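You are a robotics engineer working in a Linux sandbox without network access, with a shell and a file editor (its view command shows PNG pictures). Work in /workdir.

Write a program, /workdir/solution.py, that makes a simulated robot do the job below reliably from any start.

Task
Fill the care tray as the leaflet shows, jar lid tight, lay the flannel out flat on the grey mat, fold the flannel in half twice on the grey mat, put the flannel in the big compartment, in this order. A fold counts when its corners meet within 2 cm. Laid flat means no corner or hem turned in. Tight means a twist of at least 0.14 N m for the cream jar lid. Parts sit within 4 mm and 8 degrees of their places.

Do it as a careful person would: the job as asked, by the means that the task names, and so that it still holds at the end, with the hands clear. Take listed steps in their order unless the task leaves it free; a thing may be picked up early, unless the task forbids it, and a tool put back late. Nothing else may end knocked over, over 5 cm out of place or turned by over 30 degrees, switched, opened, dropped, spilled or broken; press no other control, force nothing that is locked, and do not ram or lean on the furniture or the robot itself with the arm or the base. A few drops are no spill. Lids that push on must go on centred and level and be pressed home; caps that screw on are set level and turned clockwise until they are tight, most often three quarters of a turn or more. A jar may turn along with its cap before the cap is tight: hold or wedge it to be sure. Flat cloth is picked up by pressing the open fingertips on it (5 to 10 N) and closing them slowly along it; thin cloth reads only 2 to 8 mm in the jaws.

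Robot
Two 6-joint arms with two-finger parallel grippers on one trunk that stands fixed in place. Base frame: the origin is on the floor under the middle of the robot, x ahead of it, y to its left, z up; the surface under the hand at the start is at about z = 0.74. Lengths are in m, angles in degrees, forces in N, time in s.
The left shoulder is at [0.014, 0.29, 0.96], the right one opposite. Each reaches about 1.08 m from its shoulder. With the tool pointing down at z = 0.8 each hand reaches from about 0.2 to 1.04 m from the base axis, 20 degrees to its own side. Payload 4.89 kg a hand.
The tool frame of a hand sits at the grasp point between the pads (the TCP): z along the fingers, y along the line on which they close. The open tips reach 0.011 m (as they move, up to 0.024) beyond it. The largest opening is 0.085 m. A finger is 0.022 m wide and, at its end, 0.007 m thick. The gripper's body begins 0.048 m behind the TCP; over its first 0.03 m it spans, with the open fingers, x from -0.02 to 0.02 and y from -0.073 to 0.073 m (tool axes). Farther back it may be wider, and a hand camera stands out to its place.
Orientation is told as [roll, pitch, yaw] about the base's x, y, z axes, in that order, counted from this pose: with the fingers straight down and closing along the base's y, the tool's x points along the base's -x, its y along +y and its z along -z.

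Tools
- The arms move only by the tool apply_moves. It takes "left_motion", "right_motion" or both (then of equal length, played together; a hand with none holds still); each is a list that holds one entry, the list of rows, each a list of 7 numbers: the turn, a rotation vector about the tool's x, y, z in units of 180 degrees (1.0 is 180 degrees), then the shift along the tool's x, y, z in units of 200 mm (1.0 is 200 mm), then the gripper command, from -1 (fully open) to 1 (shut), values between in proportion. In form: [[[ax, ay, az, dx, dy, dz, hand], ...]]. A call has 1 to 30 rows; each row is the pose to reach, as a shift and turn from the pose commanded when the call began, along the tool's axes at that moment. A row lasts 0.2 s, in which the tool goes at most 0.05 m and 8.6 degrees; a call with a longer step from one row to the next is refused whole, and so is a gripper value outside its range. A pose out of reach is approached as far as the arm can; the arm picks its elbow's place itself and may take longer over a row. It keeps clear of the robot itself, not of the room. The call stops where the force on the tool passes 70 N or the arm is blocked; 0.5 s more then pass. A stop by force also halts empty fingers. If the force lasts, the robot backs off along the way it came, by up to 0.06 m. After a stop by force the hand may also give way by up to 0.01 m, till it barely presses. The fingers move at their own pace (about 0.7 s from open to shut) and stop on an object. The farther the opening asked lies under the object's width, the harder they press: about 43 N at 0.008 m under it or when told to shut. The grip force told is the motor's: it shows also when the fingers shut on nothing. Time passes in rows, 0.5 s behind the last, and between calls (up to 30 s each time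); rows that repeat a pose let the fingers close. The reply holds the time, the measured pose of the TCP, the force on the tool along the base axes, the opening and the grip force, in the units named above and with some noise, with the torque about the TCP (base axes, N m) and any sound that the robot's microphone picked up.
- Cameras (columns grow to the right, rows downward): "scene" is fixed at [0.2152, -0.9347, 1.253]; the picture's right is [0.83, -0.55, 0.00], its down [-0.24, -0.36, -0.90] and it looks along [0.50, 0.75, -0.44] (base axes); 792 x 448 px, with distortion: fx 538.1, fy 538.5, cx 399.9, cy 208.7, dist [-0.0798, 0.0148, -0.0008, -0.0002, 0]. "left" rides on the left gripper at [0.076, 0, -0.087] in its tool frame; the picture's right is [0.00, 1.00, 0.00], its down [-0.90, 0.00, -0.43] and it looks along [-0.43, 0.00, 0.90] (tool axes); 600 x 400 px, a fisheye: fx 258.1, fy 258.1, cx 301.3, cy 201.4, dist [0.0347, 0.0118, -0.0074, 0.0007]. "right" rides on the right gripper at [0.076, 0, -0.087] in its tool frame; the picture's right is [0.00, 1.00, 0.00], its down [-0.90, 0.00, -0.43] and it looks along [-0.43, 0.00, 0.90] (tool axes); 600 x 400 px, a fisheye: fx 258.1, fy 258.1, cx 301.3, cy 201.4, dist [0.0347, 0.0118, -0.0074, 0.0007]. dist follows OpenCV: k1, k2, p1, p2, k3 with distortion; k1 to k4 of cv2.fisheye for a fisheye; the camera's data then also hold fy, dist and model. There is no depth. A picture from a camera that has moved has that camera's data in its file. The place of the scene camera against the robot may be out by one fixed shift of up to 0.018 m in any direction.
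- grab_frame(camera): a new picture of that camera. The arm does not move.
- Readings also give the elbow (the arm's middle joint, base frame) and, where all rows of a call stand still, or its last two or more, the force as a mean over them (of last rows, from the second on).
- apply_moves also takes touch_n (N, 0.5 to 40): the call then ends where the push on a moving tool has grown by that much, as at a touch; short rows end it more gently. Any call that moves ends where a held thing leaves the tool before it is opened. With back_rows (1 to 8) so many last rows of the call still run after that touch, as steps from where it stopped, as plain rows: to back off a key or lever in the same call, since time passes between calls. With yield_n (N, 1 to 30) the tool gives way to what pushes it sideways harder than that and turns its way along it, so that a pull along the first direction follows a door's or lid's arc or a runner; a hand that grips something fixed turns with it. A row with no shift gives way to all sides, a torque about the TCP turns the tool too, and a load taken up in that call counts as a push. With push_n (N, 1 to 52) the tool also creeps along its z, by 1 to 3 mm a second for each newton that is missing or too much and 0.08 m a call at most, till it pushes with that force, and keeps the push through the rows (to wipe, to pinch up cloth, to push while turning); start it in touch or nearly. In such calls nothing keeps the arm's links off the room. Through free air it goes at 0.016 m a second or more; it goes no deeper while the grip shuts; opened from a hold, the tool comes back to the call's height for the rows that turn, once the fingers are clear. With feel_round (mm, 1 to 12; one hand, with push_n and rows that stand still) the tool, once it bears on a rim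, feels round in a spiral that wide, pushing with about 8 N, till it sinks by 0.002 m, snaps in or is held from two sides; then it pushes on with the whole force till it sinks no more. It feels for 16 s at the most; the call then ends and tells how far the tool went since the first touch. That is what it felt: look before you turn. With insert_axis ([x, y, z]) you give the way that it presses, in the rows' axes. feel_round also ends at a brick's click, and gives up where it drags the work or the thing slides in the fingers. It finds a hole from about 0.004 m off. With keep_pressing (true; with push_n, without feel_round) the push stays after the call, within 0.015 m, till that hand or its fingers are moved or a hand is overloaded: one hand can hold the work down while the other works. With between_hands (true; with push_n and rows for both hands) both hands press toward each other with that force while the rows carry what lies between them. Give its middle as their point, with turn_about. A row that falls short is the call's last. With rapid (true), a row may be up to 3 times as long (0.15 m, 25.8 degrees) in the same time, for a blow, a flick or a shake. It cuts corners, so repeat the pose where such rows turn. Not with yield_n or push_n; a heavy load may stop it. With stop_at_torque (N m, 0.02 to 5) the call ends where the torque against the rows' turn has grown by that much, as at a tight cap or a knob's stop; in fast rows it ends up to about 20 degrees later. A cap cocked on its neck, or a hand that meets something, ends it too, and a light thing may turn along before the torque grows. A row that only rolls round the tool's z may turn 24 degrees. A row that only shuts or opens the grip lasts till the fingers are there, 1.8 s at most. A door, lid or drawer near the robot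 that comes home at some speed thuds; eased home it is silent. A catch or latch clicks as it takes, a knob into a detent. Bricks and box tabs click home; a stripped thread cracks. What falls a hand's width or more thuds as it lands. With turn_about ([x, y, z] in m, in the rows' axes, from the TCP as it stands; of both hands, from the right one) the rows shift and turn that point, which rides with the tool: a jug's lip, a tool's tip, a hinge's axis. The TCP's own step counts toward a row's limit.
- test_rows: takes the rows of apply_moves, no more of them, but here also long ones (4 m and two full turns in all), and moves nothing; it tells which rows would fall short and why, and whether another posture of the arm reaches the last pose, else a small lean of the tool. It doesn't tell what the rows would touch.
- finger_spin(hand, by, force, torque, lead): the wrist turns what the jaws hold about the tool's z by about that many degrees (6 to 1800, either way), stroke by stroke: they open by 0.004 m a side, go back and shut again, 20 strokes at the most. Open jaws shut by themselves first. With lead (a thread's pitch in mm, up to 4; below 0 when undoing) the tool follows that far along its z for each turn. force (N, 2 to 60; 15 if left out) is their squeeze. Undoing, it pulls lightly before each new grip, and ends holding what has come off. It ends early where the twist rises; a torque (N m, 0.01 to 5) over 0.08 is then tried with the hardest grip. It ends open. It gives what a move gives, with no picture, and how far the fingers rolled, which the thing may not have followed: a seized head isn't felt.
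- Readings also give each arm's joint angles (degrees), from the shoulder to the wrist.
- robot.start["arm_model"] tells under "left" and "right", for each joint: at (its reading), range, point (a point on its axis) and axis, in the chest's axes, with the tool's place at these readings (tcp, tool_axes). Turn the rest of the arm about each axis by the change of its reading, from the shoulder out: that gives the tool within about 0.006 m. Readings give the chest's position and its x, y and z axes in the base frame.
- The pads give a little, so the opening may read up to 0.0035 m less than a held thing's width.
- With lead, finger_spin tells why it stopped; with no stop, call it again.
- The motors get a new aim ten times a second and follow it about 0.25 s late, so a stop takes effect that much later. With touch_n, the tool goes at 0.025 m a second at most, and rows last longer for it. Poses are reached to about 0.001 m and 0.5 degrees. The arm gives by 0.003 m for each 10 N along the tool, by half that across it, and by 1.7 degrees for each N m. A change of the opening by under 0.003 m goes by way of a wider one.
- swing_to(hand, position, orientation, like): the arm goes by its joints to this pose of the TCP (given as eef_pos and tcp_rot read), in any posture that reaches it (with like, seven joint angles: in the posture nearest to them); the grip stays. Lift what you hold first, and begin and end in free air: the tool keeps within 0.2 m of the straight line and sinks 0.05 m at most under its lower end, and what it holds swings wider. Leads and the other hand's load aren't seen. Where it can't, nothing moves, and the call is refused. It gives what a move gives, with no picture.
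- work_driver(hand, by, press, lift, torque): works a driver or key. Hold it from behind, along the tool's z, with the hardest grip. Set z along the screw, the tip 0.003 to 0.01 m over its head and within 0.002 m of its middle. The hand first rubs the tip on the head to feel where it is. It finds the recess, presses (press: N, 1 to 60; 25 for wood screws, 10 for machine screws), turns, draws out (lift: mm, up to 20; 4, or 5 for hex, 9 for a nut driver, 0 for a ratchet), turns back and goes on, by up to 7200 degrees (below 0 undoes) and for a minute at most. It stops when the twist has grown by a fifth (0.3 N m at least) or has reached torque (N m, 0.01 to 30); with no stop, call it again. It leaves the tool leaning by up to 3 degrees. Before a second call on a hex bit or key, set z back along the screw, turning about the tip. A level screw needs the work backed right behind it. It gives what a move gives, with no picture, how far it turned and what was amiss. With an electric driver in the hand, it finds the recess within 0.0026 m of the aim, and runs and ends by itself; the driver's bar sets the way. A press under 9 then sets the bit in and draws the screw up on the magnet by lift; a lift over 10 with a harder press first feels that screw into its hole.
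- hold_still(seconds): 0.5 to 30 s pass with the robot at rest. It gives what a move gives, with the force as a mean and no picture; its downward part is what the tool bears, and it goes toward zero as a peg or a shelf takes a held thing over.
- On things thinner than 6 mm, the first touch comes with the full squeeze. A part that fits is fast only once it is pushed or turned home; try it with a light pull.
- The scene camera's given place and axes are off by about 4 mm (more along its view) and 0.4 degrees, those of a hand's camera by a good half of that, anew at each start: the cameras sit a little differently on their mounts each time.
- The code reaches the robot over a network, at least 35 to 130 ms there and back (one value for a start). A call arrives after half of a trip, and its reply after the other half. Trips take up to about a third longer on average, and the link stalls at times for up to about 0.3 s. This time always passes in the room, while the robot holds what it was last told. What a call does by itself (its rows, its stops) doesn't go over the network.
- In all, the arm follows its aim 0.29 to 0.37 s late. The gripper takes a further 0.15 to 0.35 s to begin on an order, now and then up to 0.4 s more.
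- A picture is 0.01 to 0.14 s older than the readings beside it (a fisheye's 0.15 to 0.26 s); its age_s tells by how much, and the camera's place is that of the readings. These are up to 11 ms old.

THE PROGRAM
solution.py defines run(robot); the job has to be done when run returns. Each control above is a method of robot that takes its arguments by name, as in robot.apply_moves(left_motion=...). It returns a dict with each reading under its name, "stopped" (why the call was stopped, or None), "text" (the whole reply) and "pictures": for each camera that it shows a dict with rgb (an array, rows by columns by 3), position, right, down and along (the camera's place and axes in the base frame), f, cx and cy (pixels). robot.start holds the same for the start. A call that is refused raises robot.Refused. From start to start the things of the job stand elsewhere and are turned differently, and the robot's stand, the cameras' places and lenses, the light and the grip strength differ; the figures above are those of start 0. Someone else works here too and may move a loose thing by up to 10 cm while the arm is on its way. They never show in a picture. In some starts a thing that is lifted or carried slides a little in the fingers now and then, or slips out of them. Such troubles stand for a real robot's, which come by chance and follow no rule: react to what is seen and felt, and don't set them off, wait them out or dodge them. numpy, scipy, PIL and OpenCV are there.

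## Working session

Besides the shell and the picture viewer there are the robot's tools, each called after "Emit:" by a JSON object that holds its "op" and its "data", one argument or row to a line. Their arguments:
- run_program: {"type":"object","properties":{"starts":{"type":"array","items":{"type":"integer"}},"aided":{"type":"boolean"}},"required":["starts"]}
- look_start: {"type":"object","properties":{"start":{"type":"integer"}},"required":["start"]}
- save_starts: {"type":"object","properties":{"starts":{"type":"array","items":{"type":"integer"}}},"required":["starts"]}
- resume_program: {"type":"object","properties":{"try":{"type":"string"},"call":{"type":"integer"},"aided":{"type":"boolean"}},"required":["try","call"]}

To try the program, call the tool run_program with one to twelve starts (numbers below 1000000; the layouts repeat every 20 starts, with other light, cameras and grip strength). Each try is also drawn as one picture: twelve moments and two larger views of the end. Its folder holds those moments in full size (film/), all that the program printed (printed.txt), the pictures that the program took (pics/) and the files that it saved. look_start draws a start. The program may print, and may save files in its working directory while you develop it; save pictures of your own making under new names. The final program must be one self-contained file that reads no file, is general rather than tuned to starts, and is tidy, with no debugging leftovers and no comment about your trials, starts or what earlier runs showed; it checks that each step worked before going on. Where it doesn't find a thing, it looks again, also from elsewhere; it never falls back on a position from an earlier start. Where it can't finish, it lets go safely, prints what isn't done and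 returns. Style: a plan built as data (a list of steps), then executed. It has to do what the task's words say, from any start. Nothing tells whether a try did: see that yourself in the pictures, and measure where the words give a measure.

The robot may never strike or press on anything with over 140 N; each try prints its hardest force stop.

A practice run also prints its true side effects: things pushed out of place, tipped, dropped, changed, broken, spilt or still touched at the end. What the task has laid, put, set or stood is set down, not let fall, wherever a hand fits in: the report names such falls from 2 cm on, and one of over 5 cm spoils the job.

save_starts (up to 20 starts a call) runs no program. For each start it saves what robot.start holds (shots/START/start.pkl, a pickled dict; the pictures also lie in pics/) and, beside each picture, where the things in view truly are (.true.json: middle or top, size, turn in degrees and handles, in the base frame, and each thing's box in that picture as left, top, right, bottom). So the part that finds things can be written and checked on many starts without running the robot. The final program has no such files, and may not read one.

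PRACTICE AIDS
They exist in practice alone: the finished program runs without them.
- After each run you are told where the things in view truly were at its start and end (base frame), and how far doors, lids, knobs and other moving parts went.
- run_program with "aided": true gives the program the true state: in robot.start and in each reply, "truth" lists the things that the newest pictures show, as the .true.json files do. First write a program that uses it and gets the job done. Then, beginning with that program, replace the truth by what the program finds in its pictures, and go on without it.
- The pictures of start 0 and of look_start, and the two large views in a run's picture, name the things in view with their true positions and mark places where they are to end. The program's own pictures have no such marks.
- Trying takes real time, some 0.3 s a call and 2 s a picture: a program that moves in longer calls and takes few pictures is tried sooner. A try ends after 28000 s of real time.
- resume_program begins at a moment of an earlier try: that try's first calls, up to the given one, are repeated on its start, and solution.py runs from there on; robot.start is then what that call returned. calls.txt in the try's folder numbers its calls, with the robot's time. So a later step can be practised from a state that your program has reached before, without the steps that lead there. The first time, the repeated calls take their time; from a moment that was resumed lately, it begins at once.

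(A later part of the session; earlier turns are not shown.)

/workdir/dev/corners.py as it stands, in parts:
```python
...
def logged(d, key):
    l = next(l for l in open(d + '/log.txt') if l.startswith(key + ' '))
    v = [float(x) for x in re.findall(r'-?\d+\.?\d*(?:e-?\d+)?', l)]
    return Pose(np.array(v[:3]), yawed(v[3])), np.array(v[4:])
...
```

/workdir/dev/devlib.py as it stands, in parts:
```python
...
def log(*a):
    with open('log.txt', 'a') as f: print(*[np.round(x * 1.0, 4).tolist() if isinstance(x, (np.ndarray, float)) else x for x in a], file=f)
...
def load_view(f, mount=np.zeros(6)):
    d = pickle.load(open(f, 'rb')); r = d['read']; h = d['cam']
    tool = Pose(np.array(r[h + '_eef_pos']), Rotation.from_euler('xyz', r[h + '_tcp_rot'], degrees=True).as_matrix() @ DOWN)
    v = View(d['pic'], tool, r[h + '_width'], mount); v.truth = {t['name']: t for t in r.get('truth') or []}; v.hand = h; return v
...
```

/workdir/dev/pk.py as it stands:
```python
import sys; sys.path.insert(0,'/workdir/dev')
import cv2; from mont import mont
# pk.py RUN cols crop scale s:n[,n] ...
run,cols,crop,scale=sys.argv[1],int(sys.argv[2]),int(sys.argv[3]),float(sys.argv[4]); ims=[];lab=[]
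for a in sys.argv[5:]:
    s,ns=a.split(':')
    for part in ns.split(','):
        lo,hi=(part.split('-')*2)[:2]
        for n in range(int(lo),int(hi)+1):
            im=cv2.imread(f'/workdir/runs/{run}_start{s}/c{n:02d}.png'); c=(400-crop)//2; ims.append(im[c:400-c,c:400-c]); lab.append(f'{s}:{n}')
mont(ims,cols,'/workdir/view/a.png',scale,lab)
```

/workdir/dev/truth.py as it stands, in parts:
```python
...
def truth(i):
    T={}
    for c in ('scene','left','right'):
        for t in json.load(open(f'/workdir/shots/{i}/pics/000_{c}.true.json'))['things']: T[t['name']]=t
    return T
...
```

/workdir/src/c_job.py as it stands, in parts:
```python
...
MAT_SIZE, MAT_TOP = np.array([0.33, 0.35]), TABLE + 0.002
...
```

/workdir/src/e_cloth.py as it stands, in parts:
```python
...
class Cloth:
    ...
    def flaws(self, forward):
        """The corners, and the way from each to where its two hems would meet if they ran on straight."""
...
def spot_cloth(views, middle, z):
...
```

```bash
cd /workdir && for d in runs/058_start*; do echo == $d; grep -E "^(LOC|SQUARE|UNEVEN|TROUBLE.*Untidy)" $d/log.txt | cut -c1-150; done; cat dev/an12.py; cat dev/an7.py
```

```text
== runs/058_start182
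LOC fold1 [[-135, -1, 0], [132, 0, -2], [135, 1, 2], [-132, 0, 1]] [269.0, 133.0]
UNEVEN -6.5
LOC fold2 [[1, 11, -2], [3, 6, -1], [2, -6, 6], [-6, -10, -2]] [137.0, 133.0]
SQUARE [0.1437, 0.1383] [0.1412, 0.1273, 0.1338, 0.1378]
TROUBLE t704 Untidy the corners of the second fold may not meet 
== runs/058_start183
LOC fold1 [[135, 1, 2], [132, -1, 0], [-136, -1, -3], [-131, 2, 2]] [270.0, 132.0]
UNEVEN -6.0
LOC fold2 [[0, -2, 4], [4, 0, 1], [3, 1, -1], [-7, 0, -4]] [135.0, 132.0]
SQUARE [0.139, 0.136] [0.1337, 0.1287, 0.1374, 0.1351]
LOC stowed [[-6, 2, 2], [9, -5, 0], [7, 1, 0], [-10, 3, -3]] [135.0, 140.0]
SQUARE [0.1489, 0.1378] [0.1318, 0.1314, 0.1484, 0.138]
TROUBLE t759 Untidy the corners of the second fold may not meet 
LOC fold1 [[-132, 1, -2], [124, -5, 0], [136, 2, 3], [-128, 2, -1]] [269.0, 133.0]
UNEVEN -1.0
LOC fold2 [[4, 13, -3], [-4, 3, 1], [3, 3, 5], [-3, -19, -3]] [138.0, 132.0]
SQUARE [0.1415, 0.1392] [0.139, 0.1255, 0.1368, 0.1373]
TROUBLE t1023 Untidy the corners of the second fold may not meet 
== runs/058_start185
LOC fold1 [[135, -1, -3], [131, -2, 7], [-132, 2, -1], [-134, 1, -3]] [270.0, 133.0]
UNEVEN -4.5
LOC fold2 [[5, 0, 3], [0, -5, 9], [-6, 4, -5], [2, 0, -6]] [136.0, 133.0]
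SQUARE [0.1396, 0.1348] [0.1379, 0.1329, 0.1338, 0.1325]
LOC stowed [[8, -3, 2], [-10, -5, 8], [-3, 6, -6], [6, 2, -5]] [134.0, 135.0]
SQUARE [0.1428, 0.143] [0.1318, 0.1289, 0.1375, 0.1406]
== runs/058_start187
== runs/058_start189
LOC fold1 [[-132, -1, 6], [-134, -2, -5], [133, 2, -5], [133, 2, 3]] [265.0, 132.0]
UNEVEN -9.0
LOC fold2 [[-5, 2, -6], [1, 0, -1], [4, 3, 2], [1, -5, 6]] [136.0, 133.0]
SQUARE [0.1418, 0.1365] [0.1368, 0.1322, 0.1352, 0.1346]
LOC stowed [[-4, 2, -7], [5, -3, 0], [8, -1, 2], [-9, 2, 5]] [133.0, 136.0]
SQUARE [0.1443, 0.1381] [0.1373, 0.1312, 0.1348, 0.1359]
== runs/058_start191
LOC fold1 [[134, 1, 0], [133, -1, -2], [-135, 0, -2], [-132, 0, 5]] [270.0, 133.0]
UNEVEN -5.0
LOC fold2 [[2, -3, 4], [3, 6, 1], [1, 5, -2], [-6, -8, -3]] [136.0, 133.0]
SQUARE [0.1411, 0.1349] [0.1372, 0.1326, 0.1344, 0.1329]
LOC stowed [[-8, 4, 5], [8, -1, 2], [6, 1, 0], [-7, -3, -5]] [135.0, 145.0]
SQUARE [0.148, 0.1395] [0.1404, 0.1331, 0.148, 0.1373]
TROUBLE t969 Untidy the corners of the second fold may not meet 
== runs/058_start192
LOC fold1 [[135, 0, 0], [132, -1, -1], [-136, -1, 0], [-131, 2, 1]] [270.0, 133.0]
UNEVEN -6.0
LOC fold2 [[2, -7, 3], [4, 0, 1], [1, 6, -1], [-7, 1, -2]] [136.0, 135.0]
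SQUARE [0.1383, 0.141] [0.136, 0.1291, 0.1358, 0.1409]
LOC stowed [[-6, -1, 2], [6, -1, 1], [3, 5, -2], [-3, -4, -3]] [137.0, 138.0]
SQUARE [0.141, 0.139] [0.136, 0.13, 0.1406, 0.1431]
TROUBLE t659 Untidy the corners of the second fold may not meet 
LOC fold1 [[-137, -2, -1], [-129, 0, 1], [134, 2, 1], [132, 0, -1]] [268.0, 133.0]
UNEVEN -7.0
LOC fold2 [[4, 4, 0], [-10, -2, -3], [2, -3, 3], [4, 1, 0]] [138.0, 133.0]
SQUARE [0.1419, 0.1373] [0.1377, 0.1313, 0.1382, 0.1338]
LOC stowed [[7, 1, 0], [-10, 2, -4], [-6, 0, 2], [9, -3, 3]] [137.0, 138.0]
SQUARE [0.1473, 0.1391] [0.1358, 0.1358, 0.1423, 0.1386]
TROUBLE t1002 Untidy the corners of the second fold may not meet 
== runs/058_start193
LOC fold1 [[133, 3, -2], [134, -9, -1], [-133, 3, 0], [-133, 3, 2]] [267.0, 132.0]
UNEVEN -3.5
UNEVEN -5.0
UNEVEN -5.5
LOC fold2 [[-5, 7, -1], [12, -9, 3], [11, -6, -1], [-18, 7, -1]] [141.0, 129.0]
SQUARE [0.1485, 0.1373] [0.1338, 0.1157, 0.1521, 0.1419]
TROUBLE t644 Untidy the corners of the second fold may not meet 
== runs/058_start194
LOC fold1 [[-135, 4, -2], [-130, 4, -3], [137, -9, -3], [128, 1, 6]] [269.0, 133.0]
UNEVEN -8.5
LOC fold2 [[1, 5, -6], [-7, -9, -3], [4, 4, -1], [3, 1, 10]] [134.0, 131.0]
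SQUARE [0.1373, 0.1343] [0.1361, 0.1288, 0.1328, 0.1333]
LOC stowed [[-1, 7, -6], [0, -15, -2], [12, -3, 0], [-12, 12, 7]] [133.0, 140.0]
SQUARE [0.1434, 0.1431] [0.1413, 0.1264, 0.1385, 0.1425]
TROUBLE t804 Untidy the corners of the second fold may not meet 
== runs/058_start196
LOC fold1 [[135, 2, -2], [132, 0, -3], [-136, 2, -3], [-131, -4, 9]] [270.0, 133.0]
UNEVEN -7.0
LOC fold2 [[2, 1, 3], [6, 1, 1], [1, 4, -3], [-10, -6, -2]] [135.0, 132.0]
SQUARE [0.1398, 0.1368] [0.1309, 0.1302, 0.1402, 0.1349]
LOC stowed [[-14, 13, -2], [8, 0, 5], [5, 1, 1], [0, -14, -2]] [139.0, 141.0]
SQUARE [0.1443, 0.1483] [0.1403, 0.1316, 0.1416, 0.1485]
TROUBLE t587 Untidy the corners of the second fold may not meet 
== runs/058_start197
LOC fold1 [[135, 1, -5], [-132, -2, -5], [-130, 0, -1], [128, 1, 11]] [267.0, 133.0]
UNEVEN -4.5
LOC fold2 [[6, 10, -6], [4, -6, -4], [-1, -13, -6], [-8, 8, 18]] [137.0, 137.0]
SQUARE [0.1467, 0.1493] [0.1502, 0.1296, 0.1301, 0.1466]
TROUBLE t1045 Untidy the corners of the second fold may not meet 
== runs/058_start199
LOC fold1 [[132, 3, -5], [-125, -3, 16], [-137, -1, -5], [131, 2, -6]] [267.0, 133.0]
UNEVEN -6.0
LOC fold2 [[0, 0, 3], [-8, -1, -3], [3, 1, -1], [5, 0, 1]] [136.0, 132.0]
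SQUARE [0.1403, 0.1349] [0.1353, 0.1291, 0.1373, 0.1345]
LOC stowed [[-6, 6, 2], [-6, -3, -4], [4, 0, 1], [7, -4, 2]] [136.0, 139.0]
SQUARE [0.1432, 0.1405] [0.1386, 0.1311, 0.1385, 0.1412]
import sys, glob, re, numpy as np
def FL(l): return np.array(eval(l[l.index('[['):l.index(']]')+2]))
for r in sys.argv[1:]:
  for d in sorted(glob.glob(f'/workdir/runs/{r}_start*')):
    flat=f1=None; lastloc=None; prev=None; order=None; txt=''
    def row(q):
        q=q[order]; q=q-np.r_[np.median(q[:,:2],0),q[:,2].min()]; g=np.linalg.norm(q[:,None]-q[None],axis=-1).max()
        return 'gap %2d al '%g+' '.join('%3d'%x for x in q[:,0])+' lat '+' '.join('%3d'%x for x in q[:,1])+' z '+' '.join('%2d'%x for x in q[:,2])
    for l in open(d+'/log.txt'):
        if l.startswith('LOC'): lastloc=FL(l)
        if txt and l.startswith('#') and 'apply' in l:
            m=re.search(r' r \[.*?w([\d.]+)',l)
            if m and 0.0005<float(m[1])<0.012: txt+=(' P' if 'push_n' in l else ' ')+'%.1f'%(float(m[1])*1e3)
        if txt and ' pic ' in l and 'FL [[' in l:
            C=FL(l[l.index('FL [['):]); g=np.linalg.norm(C[:,None]-C[None],axis=-1).max()*1e3
            if 'P' in txt: txt+=' (%d)'%g
        if l.startswith('SHOW') and 'FL [[' in l:
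            tag=l.split()[2]; C=FL(l[l.index('FL [['):])
            if tag=='fold1': f1=C; flat=prev
            elif tag=='fold2' and f1 is not None:
                a=np.array([np.cos(np.radians(20)),np.sin(np.radians(20))]); o=np.argsort(f1[:,:2]@a); near,far=o[:2],o[2:]
                top=lambda p:sorted(p,key=lambda k:flat[k,0])
                TL,BL=top(near); TT,BT=top(far); order=[TL,BL,BT,TT]; txt=d[14:].replace('_start',':').ljust(8)+row(lastloc)+' |'; f1=None
            elif tag=='stowed' and txt: print(txt,'\n'+' '*8+row(lastloc)); txt=''
            elif txt and tag[0] in 'DNR':
                if 'P' in txt: print(txt,'FAIL')
                txt=''
            prev=C
    if 'P' in txt: print(txt,'END')
import sys, os; sys.path.insert(0,'/workdir/dev')
from corners import *
# usage: an7.py TAG RUNS  silhouette features against the true gap
out=[]
for r in sys.argv[2:]:
  for d in sorted(glob.glob(f'/workdir/runs/{r}_start*')):
    last=None
    for l in open(d+'/log.txt'):
        w=l.split()
        if w and w[0]=='SHOW':
            if w[2]==sys.argv[1] and last!=w[2]:
                f=d+'/p%03d.pkl'%int(w[1])
                try: v=load_view(f,logged(d,'mat')[1])
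                except Exception: continue
                if v.hand=='right': v=load_view(f,logged(d,'tray')[1])
                T=np.array(v.truth['flannel']['own_corners']); m=np.array(v.truth['flannel']['centre'][:2])
                D=np.sort(np.linalg.norm(T[:,None]-T[None],axis=-1)[np.triu_indices(4,1)]); D2=np.sort(np.linalg.norm((T[:,None]-T[None])[...,:2],axis=-1)[np.triu_indices(4,1)])
                k=1 if w[2]=='fold1' else -1
                c=spot_cloth([v],m,0.3,MAT_TOP+(0.003 if w[2]=='fold1' else 0.006 if w[2]=='fold2' else 0.011))
                if c is None or D[k]>0.06: continue
                box,size=c.box(20 if w[2]!='stowed' else 0); loc=(c.outline-box.xy)@box.R[:2,:2]; ext=np.ptp(loc,axis=0)
                rect=np.sort(cv2.minAreaRect(c.outline.astype(np.float32)*1000)[1])
                corners,flaws=c.flaws(box.yaw); sq=corners+flaws; sides=np.linalg.norm(sq-np.roll(sq,-1,0),axis=1)
                out.append((D[k],'%s gap %2d xy %2d share %.3f box %s ext %s rect %s sides %s flaws %s'%(d[14:].replace('_start',':').ljust(8),D[k]*1e3,D2[k]*1e3,c.share,np.round(size*1e3).astype(int),np.round(ext*1e3).astype(int),np.round(rect).astype(int),np.round(sides*1e3).astype(int),np.round(np.linalg.norm(flaws,axis=1)*1e3).astype(int))))
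            last=w[2]
for _,t in sorted(out): print(t)
```

```bash
cd /workdir && python3 dev/an12.py 058; for d in runs/058_start*; do grep -E "^SHOW [0-9]+ FLAT" $d/log.txt | sed "s/^/${d#runs/058_start} /" | cut -c1-170; done; python3 dev/pk.py 058 6 330 0.8 183:16-18 193:7-9 194:13-15 196:7-9 197:23-25 199:21-23 185:21-23 182:11-13; grep -E "^#(8[0-9]|9[0-9]) " runs/058_start187/log.txt | cut -c1-170
```

```text
058:183 gap 12 al  -8   1   2  -1 lat   0   1   0  -2 z  0  3  5  8 | P2.4 (16) P6.7 (17) P3.0 3.0 3.0 (20) 
        gap 20 al -10   6   8  -6 lat   1   0  -6   0 z  0  3  3  5
058:185 gap 17 al  -7   1   4  -1 lat   4   0   0  -5 z  1  0  9 15 | P8.1 (18) P4.2 3.4 3.4 (21) 
        gap 21 al  -4   4   6 -11 lat   6   2  -2  -4 z  0  1  8 14
058:189 gap 15 al  -6   0   3   0 lat   1  -1   2  -6 z  0  5  8 12 | P3.3 3.1 3.1 (17) 
        gap 17 al  -4   4   7  -9 lat   1  -3  -1   1 z  0  7  9 12
058:191 gap 17 al  -7   0   1   0 lat  -9   4   5  -4 z  0  1  4  7 | P2.6 (18) P3.3 2.9 2.9 (17) 
        gap 17 al  -6   6   8  -7 lat  -3   1  -1   4 z  0  5  7 10
058:192 gap 13 al  -8   0   2   0 lat   0   5   0  -7 z  0  1  3  5 | P3.7 3.1 3.1 (12) 
        gap 12 al  -3   3   6  -6 lat  -3   6   0   0 z  0  1  4  5
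058:192 gap 15 al -13   1   1  -1 lat  -1   4   1  -2 z  0  3  3  6 | P3.2 3.2 3.2 (21) 
        gap 20 al -10   6   8  -6 lat   1   0  -3   0 z  0  4  7  6
058:194 gap 19 al  -1  -9   2   1 lat   2 -11   1  -1 z  0  3  5 16 | P2.9 2.9 2.9 (31) 
        gap 30 al   0   0  12 -11 lat   5 -17  -5  10 z  0  4  6 13
058:196 gap 17 al -11   0   4   0 lat  -7   3   0   0 z  1  0  4  6 | P5.3 2.7 2.7 (30) 
        gap 30 al  -2   2   5 -16 lat -14   0   0  12 z  0  3  7  0
058:199 gap 13 al  -9   1   3  -1 lat  -1   1   0   0 z  0  2  4  6 | P3.6 3.6 3.6 (16) 
        gap 16 al  -5   5   8  -5 lat  -1   1  -2   7 z  0  5  6  6
182 SHOW 250 FLAT s1.05 o1.00 FL [[0.795, -0.037, 0.743], [0.794, 0.228, 0.754], [0.53, 0.234, 0.744], [0.527, -0.033, 0.744]] open 1.0 top 0.754
183 SHOW 234 FLAT s1.05 o1.00 FL [[0.581, 0.134, 0.743], [0.846, 0.129, 0.745], [0.843, -0.139, 0.746], [0.575, -0.132, 0.744]] open 1.0 top 0.749
183 SHOW 375 FLAT s1.04 o0.99 FL [[0.844, -0.14, 0.744], [0.843, 0.117, 0.751], [0.583, 0.133, 0.743], [0.576, -0.132, 0.743]] open 0.99 top 0.752
185 SHOW 408 FLAT s1.04 o1.00 FL [[0.894, 0.185, 0.745], [0.634, 0.183, 0.751], [0.629, -0.082, 0.745], [0.897, -0.083, 0.746]] open 1.0 top 0.751
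189 SHOW 223 FLAT s1.03 o0.98 FL [[0.541, -0.047, 0.75], [0.802, -0.024, 0.75], [0.785, 0.234, 0.744], [0.518, 0.218, 0.746]] open 0.98 top 0.75
191 SHOW 333 FLAT s1.05 o1.00 FL [[0.475, 0.288, 0.746], [0.744, 0.282, 0.744], [0.737, 0.015, 0.746], [0.47, 0.021, 0.745]] open 1.0 top 0.748
192 SHOW 222 FLAT s1.04 o0.99 FL [[0.628, 0.234, 0.743], [0.895, 0.232, 0.743], [0.893, -0.036, 0.745], [0.626, -0.033, 0.743]] open 0.99 top 0.748
192 SHOW 355 FLAT s1.03 o0.98 FL [[0.892, -0.034, 0.746], [0.628, -0.031, 0.743], [0.628, 0.235, 0.743], [0.894, 0.233, 0.743]] open 0.98 top 0.749
193 SHOW 211 FLAT s1.03 o0.98 FL [[0.481, 0.133, 0.744], [0.746, 0.13, 0.743], [0.75, -0.137, 0.744], [0.483, -0.131, 0.743]] open 0.98 top 0.752
194 SHOW 272 FLAT s1.04 o0.99 FL [[0.571, 0.021, 0.743], [0.836, 0.018, 0.755], [0.844, 0.282, 0.745], [0.58, 0.284, 0.749]] open 0.99 top 0.755
196 SHOW 198 FLAT s1.04 o0.99 FL [[0.477, 0.327, 0.743], [0.744, 0.326, 0.749], [0.745, 0.06, 0.748], [0.486, 0.062, 0.75]] open 0.99 top 0.752
197 SHOW 363 FLAT s1.05 o0.99 FL [[0.803, 0.32, 0.745], [0.794, 0.053, 0.748], [0.529, 0.059, 0.743], [0.535, 0.32, 0.755]] open 0.99 top 0.755
199 SHOW 359 FLAT s1.04 o0.98 FL [[0.529, 0.221, 0.743], [0.529, -0.037, 0.762], [0.789, -0.049, 0.748], [0.797, 0.216, 0.749]] open 0.98 top 0.762
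#80 apply t=144  r [0.7174, -0.1482, 0.9524] [-0.1, -0.1, 0.1] F[0.0, 0.0, 0.1] w0.0851
#81 pic right FL [[0.725, 0.353, 0.742], [0.824, 0.304, 0.741], [0.917, 0.271, 0.741], [0.828, 0.426, 0.744]] open 0.24 top 0.792
#82 apply t=148  r [0.6659, -0.2504, 0.8638] [-0.1, 0.1, -94.9] F[-0.1, 0.6, 0.0] w0.0851
#83 pic right FL [[0.725, 0.353, 0.742], [0.824, 0.304, 0.741], [0.917, 0.271, 0.741], [0.828, 0.426, 0.744]] open 0.24 top 0.792
#84 apply t=152  r [0.6546, -0.2618, 0.8629] [0.2, 0.1, 0.0] F[-0.4, -0.5, 0.8] w0.0851
#85 pic right FL [[0.725, 0.353, 0.742], [0.824, 0.304, 0.741], [0.917, 0.271, 0.741], [0.828, 0.426, 0.744]] open 0.24 top 0.792
#86 apply t=156  r [0.6651, -0.2732, 0.8629] [0.0, 0.2, 95.0] F[0.3, -1.1, 0.1] w0.0851
#87 pic right FL [[0.725, 0.353, 0.742], [0.824, 0.304, 0.741], [0.917, 0.271, 0.741], [0.828, 0.426, 0.744]] open 0.24 top 0.792
#88 apply t=162  r [0.7422, -0.1045, 1.0524] [-0.1, -0.1, -0.1] F[0.6, 0.2, -0.3] w0.0851
#89 pic right FL [[0.725, 0.353, 0.742], [0.824, 0.304, 0.741], [0.917, 0.271, 0.741], [0.828, 0.426, 0.744]] open 0.24 top 0.792
#90 apply t=164  r [0.5833, -0.3224, 1.0549] [0.2, 0.2, 0.1] F[0.1, 0.2, 0.0] w0.0851
#91 pic right FL [[0.725, 0.353, 0.742], [0.824, 0.304, 0.741], [0.917, 0.271, 0.741], [0.828, 0.426, 0.744]] open 0.24 top 0.792
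#92 apply t=166  r [0.7822, -0.3542, 1.0524] [-0.2, 0.0, 0.1] F[-0.1, 0.4, 0.5] w0.0851
#93 pic right FL [[0.725, 0.353, 0.742], [0.824, 0.304, 0.741], [0.917, 0.271, 0.741], [0.828, 0.426, 0.744]] open 0.24 top 0.792
#94 apply t=169  r [0.9717, -0.3054, 1.0526] [2.0, -15.1, -0.3] F[0.5, 0.4, -0.1] w0.0851
#95 pic right FL [[0.725, 0.353, 0.742], [0.824, 0.304, 0.741], [0.917, 0.271, 0.741], [0.828, 0.426, 0.744]] open 0.24 top 0.792
#96 apply t=171  r [0.959, -0.2334, 1.0284] [5.3, -9.4, -12.7] F[-0.5, -0.1, 0.5] w0.0851 right hand out of reach, approached as far as the arm can: row 3 (row 3: joint 3
#97 apply t=172  r [0.9586, -0.2339, 1.028] [5.3, -9.2, -12.6] F[0.7, 0.1, -0.6] w0.0851
#98 apply t=173  r [0.9578, -0.2342, 1.0337] [5.5, -9.5, -12.7] F[0.6, 0.2, 0.4] w0.0851 right hand out of reach, approached as far as the arm can: row 1 (row 1: joint 3 
#99 apply t=174  r [0.9578, -0.2339, 1.0338] [5.5, -9.5, -12.7] F[0.3, 0.2, -0.4] w0.0851
```

View /workdir/view/a.png

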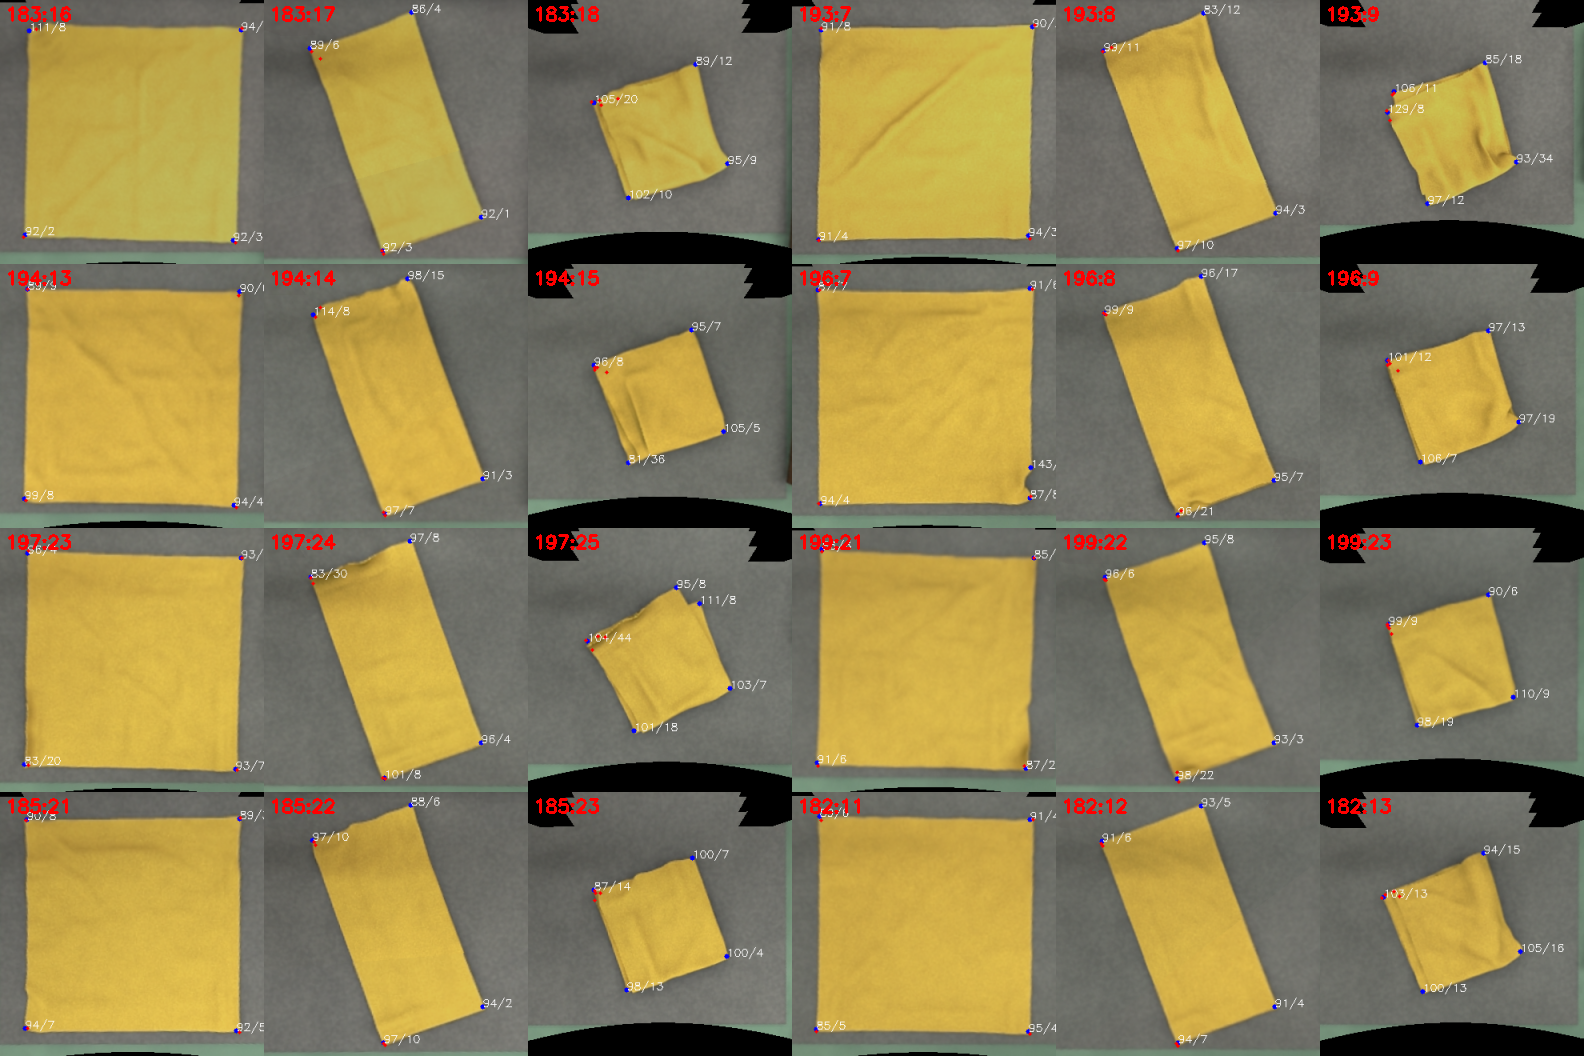

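```bash
cd /workdir && cat dev/corners.py | head -30; cat > dev/an15.py <<'E'
import sys, os; sys.path.insert(0,'/workdir/dev')
from corners import *
for r in sys.argv[1:]:
  for d in sorted(glob.glob(f'/workdir/runs/{r}_start*')):
    last=None; print('==',d[14:])
    for l in open(d+'/log.txt'):
        w=l.split()
        if w and w[0]=='SHOW' and w[2] in('iron','FLAT') and w[1]!=last:
            last=w[1]; f=d+'/p%03d.pkl'%int(w[1])
            try: v=load_view(f,logged(d,'mat')[1])
            except Exception: continue
            T=np.array(v.truth['flannel']['own_corners']); c=spot_cloth([v],T[:,:2].mean(0),MAT_TOP+0.003)
            co,fl=c.flaws(0); o=[np.linalg.norm(T[:,:2]-x,axis=1).argmin() for x in co]; T=T[o]
            dg=lambda q:np.linalg.norm(q[2:,:2]-q[:2,:2],axis=1)*1e3
            print(w[1],w[2],'z',np.round((T[:,2]-.743)*1e3).astype(int),'true %.0f %.0f'%tuple(dg(T)),'raw %.0f %.0f'%tuple(dg(co)),'hem %.0f %.0f'%tuple(dg(co+fl)),'fl',np.round(np.linalg.norm(fl,axis=1)*1e3).astype(int),'rough',[int(min(c.tips,key=lambda t:np.linalg.norm(t.xy-x)).rough) for x in co])
E
python3 dev/an15.py 058
```

```text
import sys, glob, re; sys.path.insert(0, '/workdir'); sys.path.insert(0, '/workdir/dev')
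from solution import *
def logged(d, key):
    l = next(l for l in open(d + '/log.txt') if l.startswith(key + ' '))
    v = [float(x) for x in re.findall(r'-?\d+\.?\d*(?:e-?\d+)?', l)]
    return Pose(np.array(v[:3]), yawed(v[3])), np.array(v[4:])
def shows(run, tag):
    for d in sorted(glob.glob(f'/workdir/runs/{run}_start*')):
        for l in open(d + '/log.txt'):
            w = l.split()
            if w and w[0] == 'SHOW' and (tag is None or w[2] in tag):
                mat, me = logged(d, 'mat'); v = load_view(d + '/p%03d.pkl' % int(w[1]), me)
                if v.hand == 'right': v = load_view(d + '/p%03d.pkl' % int(w[1]), logged(d, 'tray')[1])
                yield d.split('start')[-1], int(w[1]), w[2], v, mat
if __name__ == '__main__':
    tiles = []
    for s, n, tag, v, mat in shows(sys.argv[1], sys.argv[2].split(',')):
        cl = spot_cloth([v], mat.xy, 0.3); T = np.array(v.truth['flannel']['own_corners']); box, size = cl.box(0)
        for c in cl.corners(box.yaw):
            t = T[np.linalg.norm(T[:, :2] - c, axis=1).argmin()]; m = c + 0.022 * unit(cl.middle - c)
            ch = Chart([v], m - 0.04, m + 0.04, MAT_TOP + 0.003, 0.0005); im = chart_image(ch)[:160, :160].copy(); cv2.circle(im, chart_px(ch, t), 2, (0, 0, 255), -1)
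            cv2.putText(im, '%s:%d z%d' % (s, n, (t[2] - 0.743) * 1e3), (2, 12), 0, 0.45, (255, 255, 255), 1); tiles.append(im)
    while len(tiles) % 12: tiles.append(tiles[0] * 0)
    cv2.imwrite('/workdir/view/a.png', np.vstack([np.hstack(tiles[k:k + 12]) for k in range(0, len(tiles), 12)]))
== 058_start182
199 iron z [0 0 0 6] true 375 353 raw 369 359 hem 373 368 fl [3 9 4 3] rough [7, 6, 10, 8]
237 iron z [ 1  2 14  0] true 358 376 raw 364 372 hem 371 376 fl [4 1 7 4] rough [6, 5, 8, 7]
250 FLAT z [ 1  1 11  0] true 373 379 raw 375 373 hem 376 374 fl [2 2 2 1] rough [4, 5, 5, 5]
414 iron z [0 0 1 9] true 371 331 raw 367 345 hem 372 365 fl [ 4 15  4  7] rough [6, 25, 16, 32]
427 iron z [0 0 0 2] true 367 349 raw 361 357 hem 360 373 fl [ 1  9  1 10] rough [6, 8, 10, 8]
== 058_start183
220 iron z [ 1  0 22  6] true 350 373 raw 356 367 hem 370 373 fl [ 2  4 12  6] rough [2, 2, 33, 13]
234 FLAT z [1 0 2 3] true 376 378 raw 372 372 hem 374 375 fl [0 2 2 2] rough [2, 2, 6, 3]
353 iron z [0 0 5 3] true 353 377 raw 348 373 hem 369 374 fl [ 4  2 18  5] rough [3, 2, 18, 5]
367 iron z [0 0 6 0] true 367 373 raw 368 369 hem 374 369 fl [3 2 5 1] rough [3, 3, 7, 2]
375 FLAT z [0 0 8 1] true 365 378 raw 366 372 hem 373 372 fl [2 1 5 1] rough [3, 2, 8, 2]
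== 058_start185
242 iron z [1 0 0 9] true 353 374 raw 361 374 hem 372 377 fl [ 4  4 12  5] rough [2, 4, 8, 7]
291 iron z [ 0 13  3  3] true 361 346 raw 354 354 hem 365 372 fl [ 7 16  7  5] rough [10, 19, 12, 7]
304 iron z [1 9 2 4] true 380 352 raw 375 356 hem 374 369 fl [ 3 15  1  1] rough [5, 9, 6, 4]
336 iron z [ 1  1 15  3] true 355 372 raw 365 371 hem 377 373 fl [ 4  1 11  3] rough [5, 5, 43, 9]
350 iron z [0 0 0 2] true 366 366 raw 371 363 hem 371 363 fl [4 4 9 1] rough [4, 5, 19, 5]
395 iron z [2 4 5 3] true 372 359 raw 370 364 hem 372 374 fl [3 9 4 3] rough [5, 8, 10, 5]
408 FLAT z [2 8 2 3] true 376 374 raw 373 375 hem 374 374 fl [2 4 1 1] rough [6, 7, 8, 3]
== 058_start187
== 058_start189
209 iron z [9 6 1 7] true 368 359 raw 368 360 hem 372 366 fl [ 7  4  2 12] rough [5, 7, 8, 24]
223 FLAT z [7 3 1 7] true 372 373 raw 369 373 hem 371 372 fl [4 0 4 1] rough [4, 4, 9, 5]
== 058_start191
287 iron z [ 2  0  0 17] true 370 352 raw 364 355 hem 372 368 fl [ 4 13  4  6] rough [3, 23, 8, 26]
312 iron z [2 0 1 3] true 370 365 raw 365 361 hem 366 378 fl [ 2 16  1  1] rough [2, 14, 4, 2]
325 iron z [2 2 1 3] true 381 375 raw 375 371 hem 378 372 fl [2 1 2 1] rough [1, 3, 5, 5]
333 FLAT z [2 3 1 3] true 378 378 raw 373 376 hem 375 376 fl [3 1 1 0] rough [1, 3, 5, 4]
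435 iron z [0 1 4 4] true 373 376 raw 369 374 hem 371 372 fl [2 1 1 3] rough [3, 3, 6, 6]
== 058_start192
209 iron z [0 0 0 4] true 370 374 raw 364 370 hem 373 373 fl [4 5 5 1] rough [1, 2, 5, 8]
222 FLAT z [0 0 0 2] true 378 378 raw 372 374 hem 372 376 fl [1 2 2 0] rough [1, 2, 4, 3]
342 iron z [0 0 0 8] true 371 369 raw 366 367 hem 370 368 fl [4 4 2 3] rough [1, 2, 5, 12]
355 FLAT z [0 0 0 3] true 375 377 raw 369 373 hem 372 372 fl [2 3 2 3] rough [1, 2, 4, 3]
== 058_start193
190 iron z [0 2 0 4] true 365 376 raw 359 374 hem 374 374 fl [ 3  3 13  3] rough [4, 5, 21, 6]
203 iron z [0 2 0 0] true 379 376 raw 373 371 hem 378 368 fl [3 1 3 5] rough [3, 5, 7, 3]
211 FLAT z [0 1 0 1] true 371 381 raw 365 377 hem 368 374 fl [1 1 3 3] rough [3, 4, 8, 2]
311 iron z [5 1 0 0] true 347 369 raw 352 367 hem 358 369 fl [2 8 7 9] rough [5, 12, 8, 5]
324 iron z [5 1 0 0] true 356 377 raw 363 373 hem 370 371 fl [2 4 8 3] rough [4, 4, 6, 4]
388 iron z [0 2 8 0] true 372 363 raw 372 366 hem 374 372 fl [2 2 2 6] rough [3, 6, 11, 9]
437 iron z [ 6  3 15  5] true 368 371 raw 374 369 hem 372 373 fl [2 1 1 6] rough [3, 4, 11, 2]
== 058_start194
197 iron z [ 0  2  0 22] true 339 355 raw 352 366 hem 360 376 fl [ 5  4  8 10] rough [9, 6, 12, 19]
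222 iron z [0 1 0 4] true 341 368 raw 359 366 hem 377 368 fl [15  5 12  2] rough [16, 7, 10, 6]
259 iron z [ 0  3  6 14] true 373 338 raw 369 356 hem 369 371 fl [ 1 10  2 12] rough [7, 12, 14, 9]
272 FLAT z [ 0  6  2 12] true 378 369 raw 373 373 hem 372 375 fl [3 2 1 2] rough [4, 8, 9, 7]
375 iron z [ 1  2  4 11] true 358 341 raw 357 354 hem 371 366 fl [19 14  4  2] rough [6, 14, 15, 14]
388 iron z [3 2 2 8] true 362 353 raw 359 363 hem 365 374 fl [10 15  2  1] rough [16, 10, 8, 5]
401 iron z [3 2 2 8] true 373 350 raw 371 362 hem 370 368 fl [ 1 14  1  3] rough [7, 11, 9, 5]
414 iron z [4 2 3 8] true 367 351 raw 364 363 hem 365 366 fl [2 6 4 3] rough [5, 7, 9, 5]
439 iron z [4 3 1 6] true 375 354 raw 372 363 hem 375 371 fl [ 2 11  3  2] rough [6, 18, 6, 5]
== 058_start196
177 iron z [ 0  0 11  6] true 359 371 raw 362 369 hem 370 374 fl [8 2 2 5] rough [10, 4, 9, 9]
190 iron z [6 0 6 3] true 372 372 raw 373 368 hem 375 366 fl [4 2 1 2] rough [8, 4, 7, 7]
198 FLAT z [7 0 6 5] true 369 378 raw 371 375 hem 373 373 fl [4 2 1 3] rough [9, 4, 7, 6]
324 iron z [ 2  1  0 19] true 363 330 raw 361 351 hem 371 348 fl [ 2 11  9  9] rough [4, 12, 15, 36]
337 iron z [ 2  1  0 10] true 363 354 raw 359 360 hem 360 362 fl [2 2 5 2] rough [5, 14, 11, 7]
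350 iron z [ 2  4  0 10] true 363 365 raw 359 366 hem 356 374 fl [2 8 1 2] rough [5, 13, 12, 6]
363 iron z [ 2  4  0 11] true 374 363 raw 369 366 hem 366 370 fl [2 7 3 1] rough [4, 9, 9, 6]
400 iron z [ 0  2 11  3] true 345 373 raw 356 369 hem 374 368 fl [ 8  2 13  2] rough [9, 7, 17, 9]
413 iron z [0 3 2 0] true 359 374 raw 365 370 hem 373 367 fl [9 1 4 2] rough [7, 5, 10, 3]
== 058_start197
174 iron z [0 0 3 2] true 373 364 raw 368 359 hem 373 361 fl [3 5 2 3] rough [4, 18, 13, 4]
187 iron z [0 0 1 1] true 373 364 raw 368 362 hem 369 377 fl [ 0 20  1  1] rough [5, 12, 12, 4]
200 iron z [0 0 1 1] true 376 366 raw 371 363 hem 373 373 fl [ 2 14  1  3] rough [4, 12, 12, 3]
220 iron z [1 6 2 1] true 375 371 raw 371 368 hem 373 376 fl [6 7 2 2] rough [4, 17, 7, 4]
300 iron z [0 0 0 7] true 316 365 raw 338 364 hem 361 364 fl [ 8  3 26  2] rough [6, 25, 31, 5]
342 iron z [ 0 10  3  7] true 376 359 raw 373 362 hem 377 366 fl [2 3 3 7] rough [8, 35, 9, 6]
355 iron z [ 0 10  2  4] true 374 376 raw 369 377 hem 369 377 fl [2 1 1 2] rough [7, 16, 5, 5]
363 FLAT z [ 0 12  2  5] true 378 372 raw 375 374 hem 376 375 fl [1 1 3 1] rough [7, 20, 5, 5]
== 058_start199
246 iron z [0 0 1 4] true 354 332 raw 355 348 hem 364 368 fl [15  6  2 23] rough [32, 6, 8, 7]
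259 iron z [0 0 1 3] true 365 334 raw 370 351 hem 370 365 fl [ 2  1  2 21] rough [13, 4, 8, 6]
272 iron z [0 0 1 4] true 365 338 raw 369 354 hem 368 372 fl [ 5  3  2 21] rough [12, 3, 8, 6]
320 iron z [11  0 13  9] true 324 364 raw 348 363 hem 362 361 fl [16  4  3  5] rough [33, 6, 9, 32]
333 iron z [20  0  6  6] true 357 372 raw 364 369 hem 368 364 fl [5 1 2 6] rough [25, 5, 8, 11]
346 iron z [20  0  5  6] true 357 376 raw 364 374 hem 367 372 fl [4 2 2 4] rough [22, 5, 7, 11]
359 FLAT z [19  0  6  5] true 369 375 raw 374 372 hem 374 372 fl [0 3 2 1] rough [21, 6, 7, 8]
```

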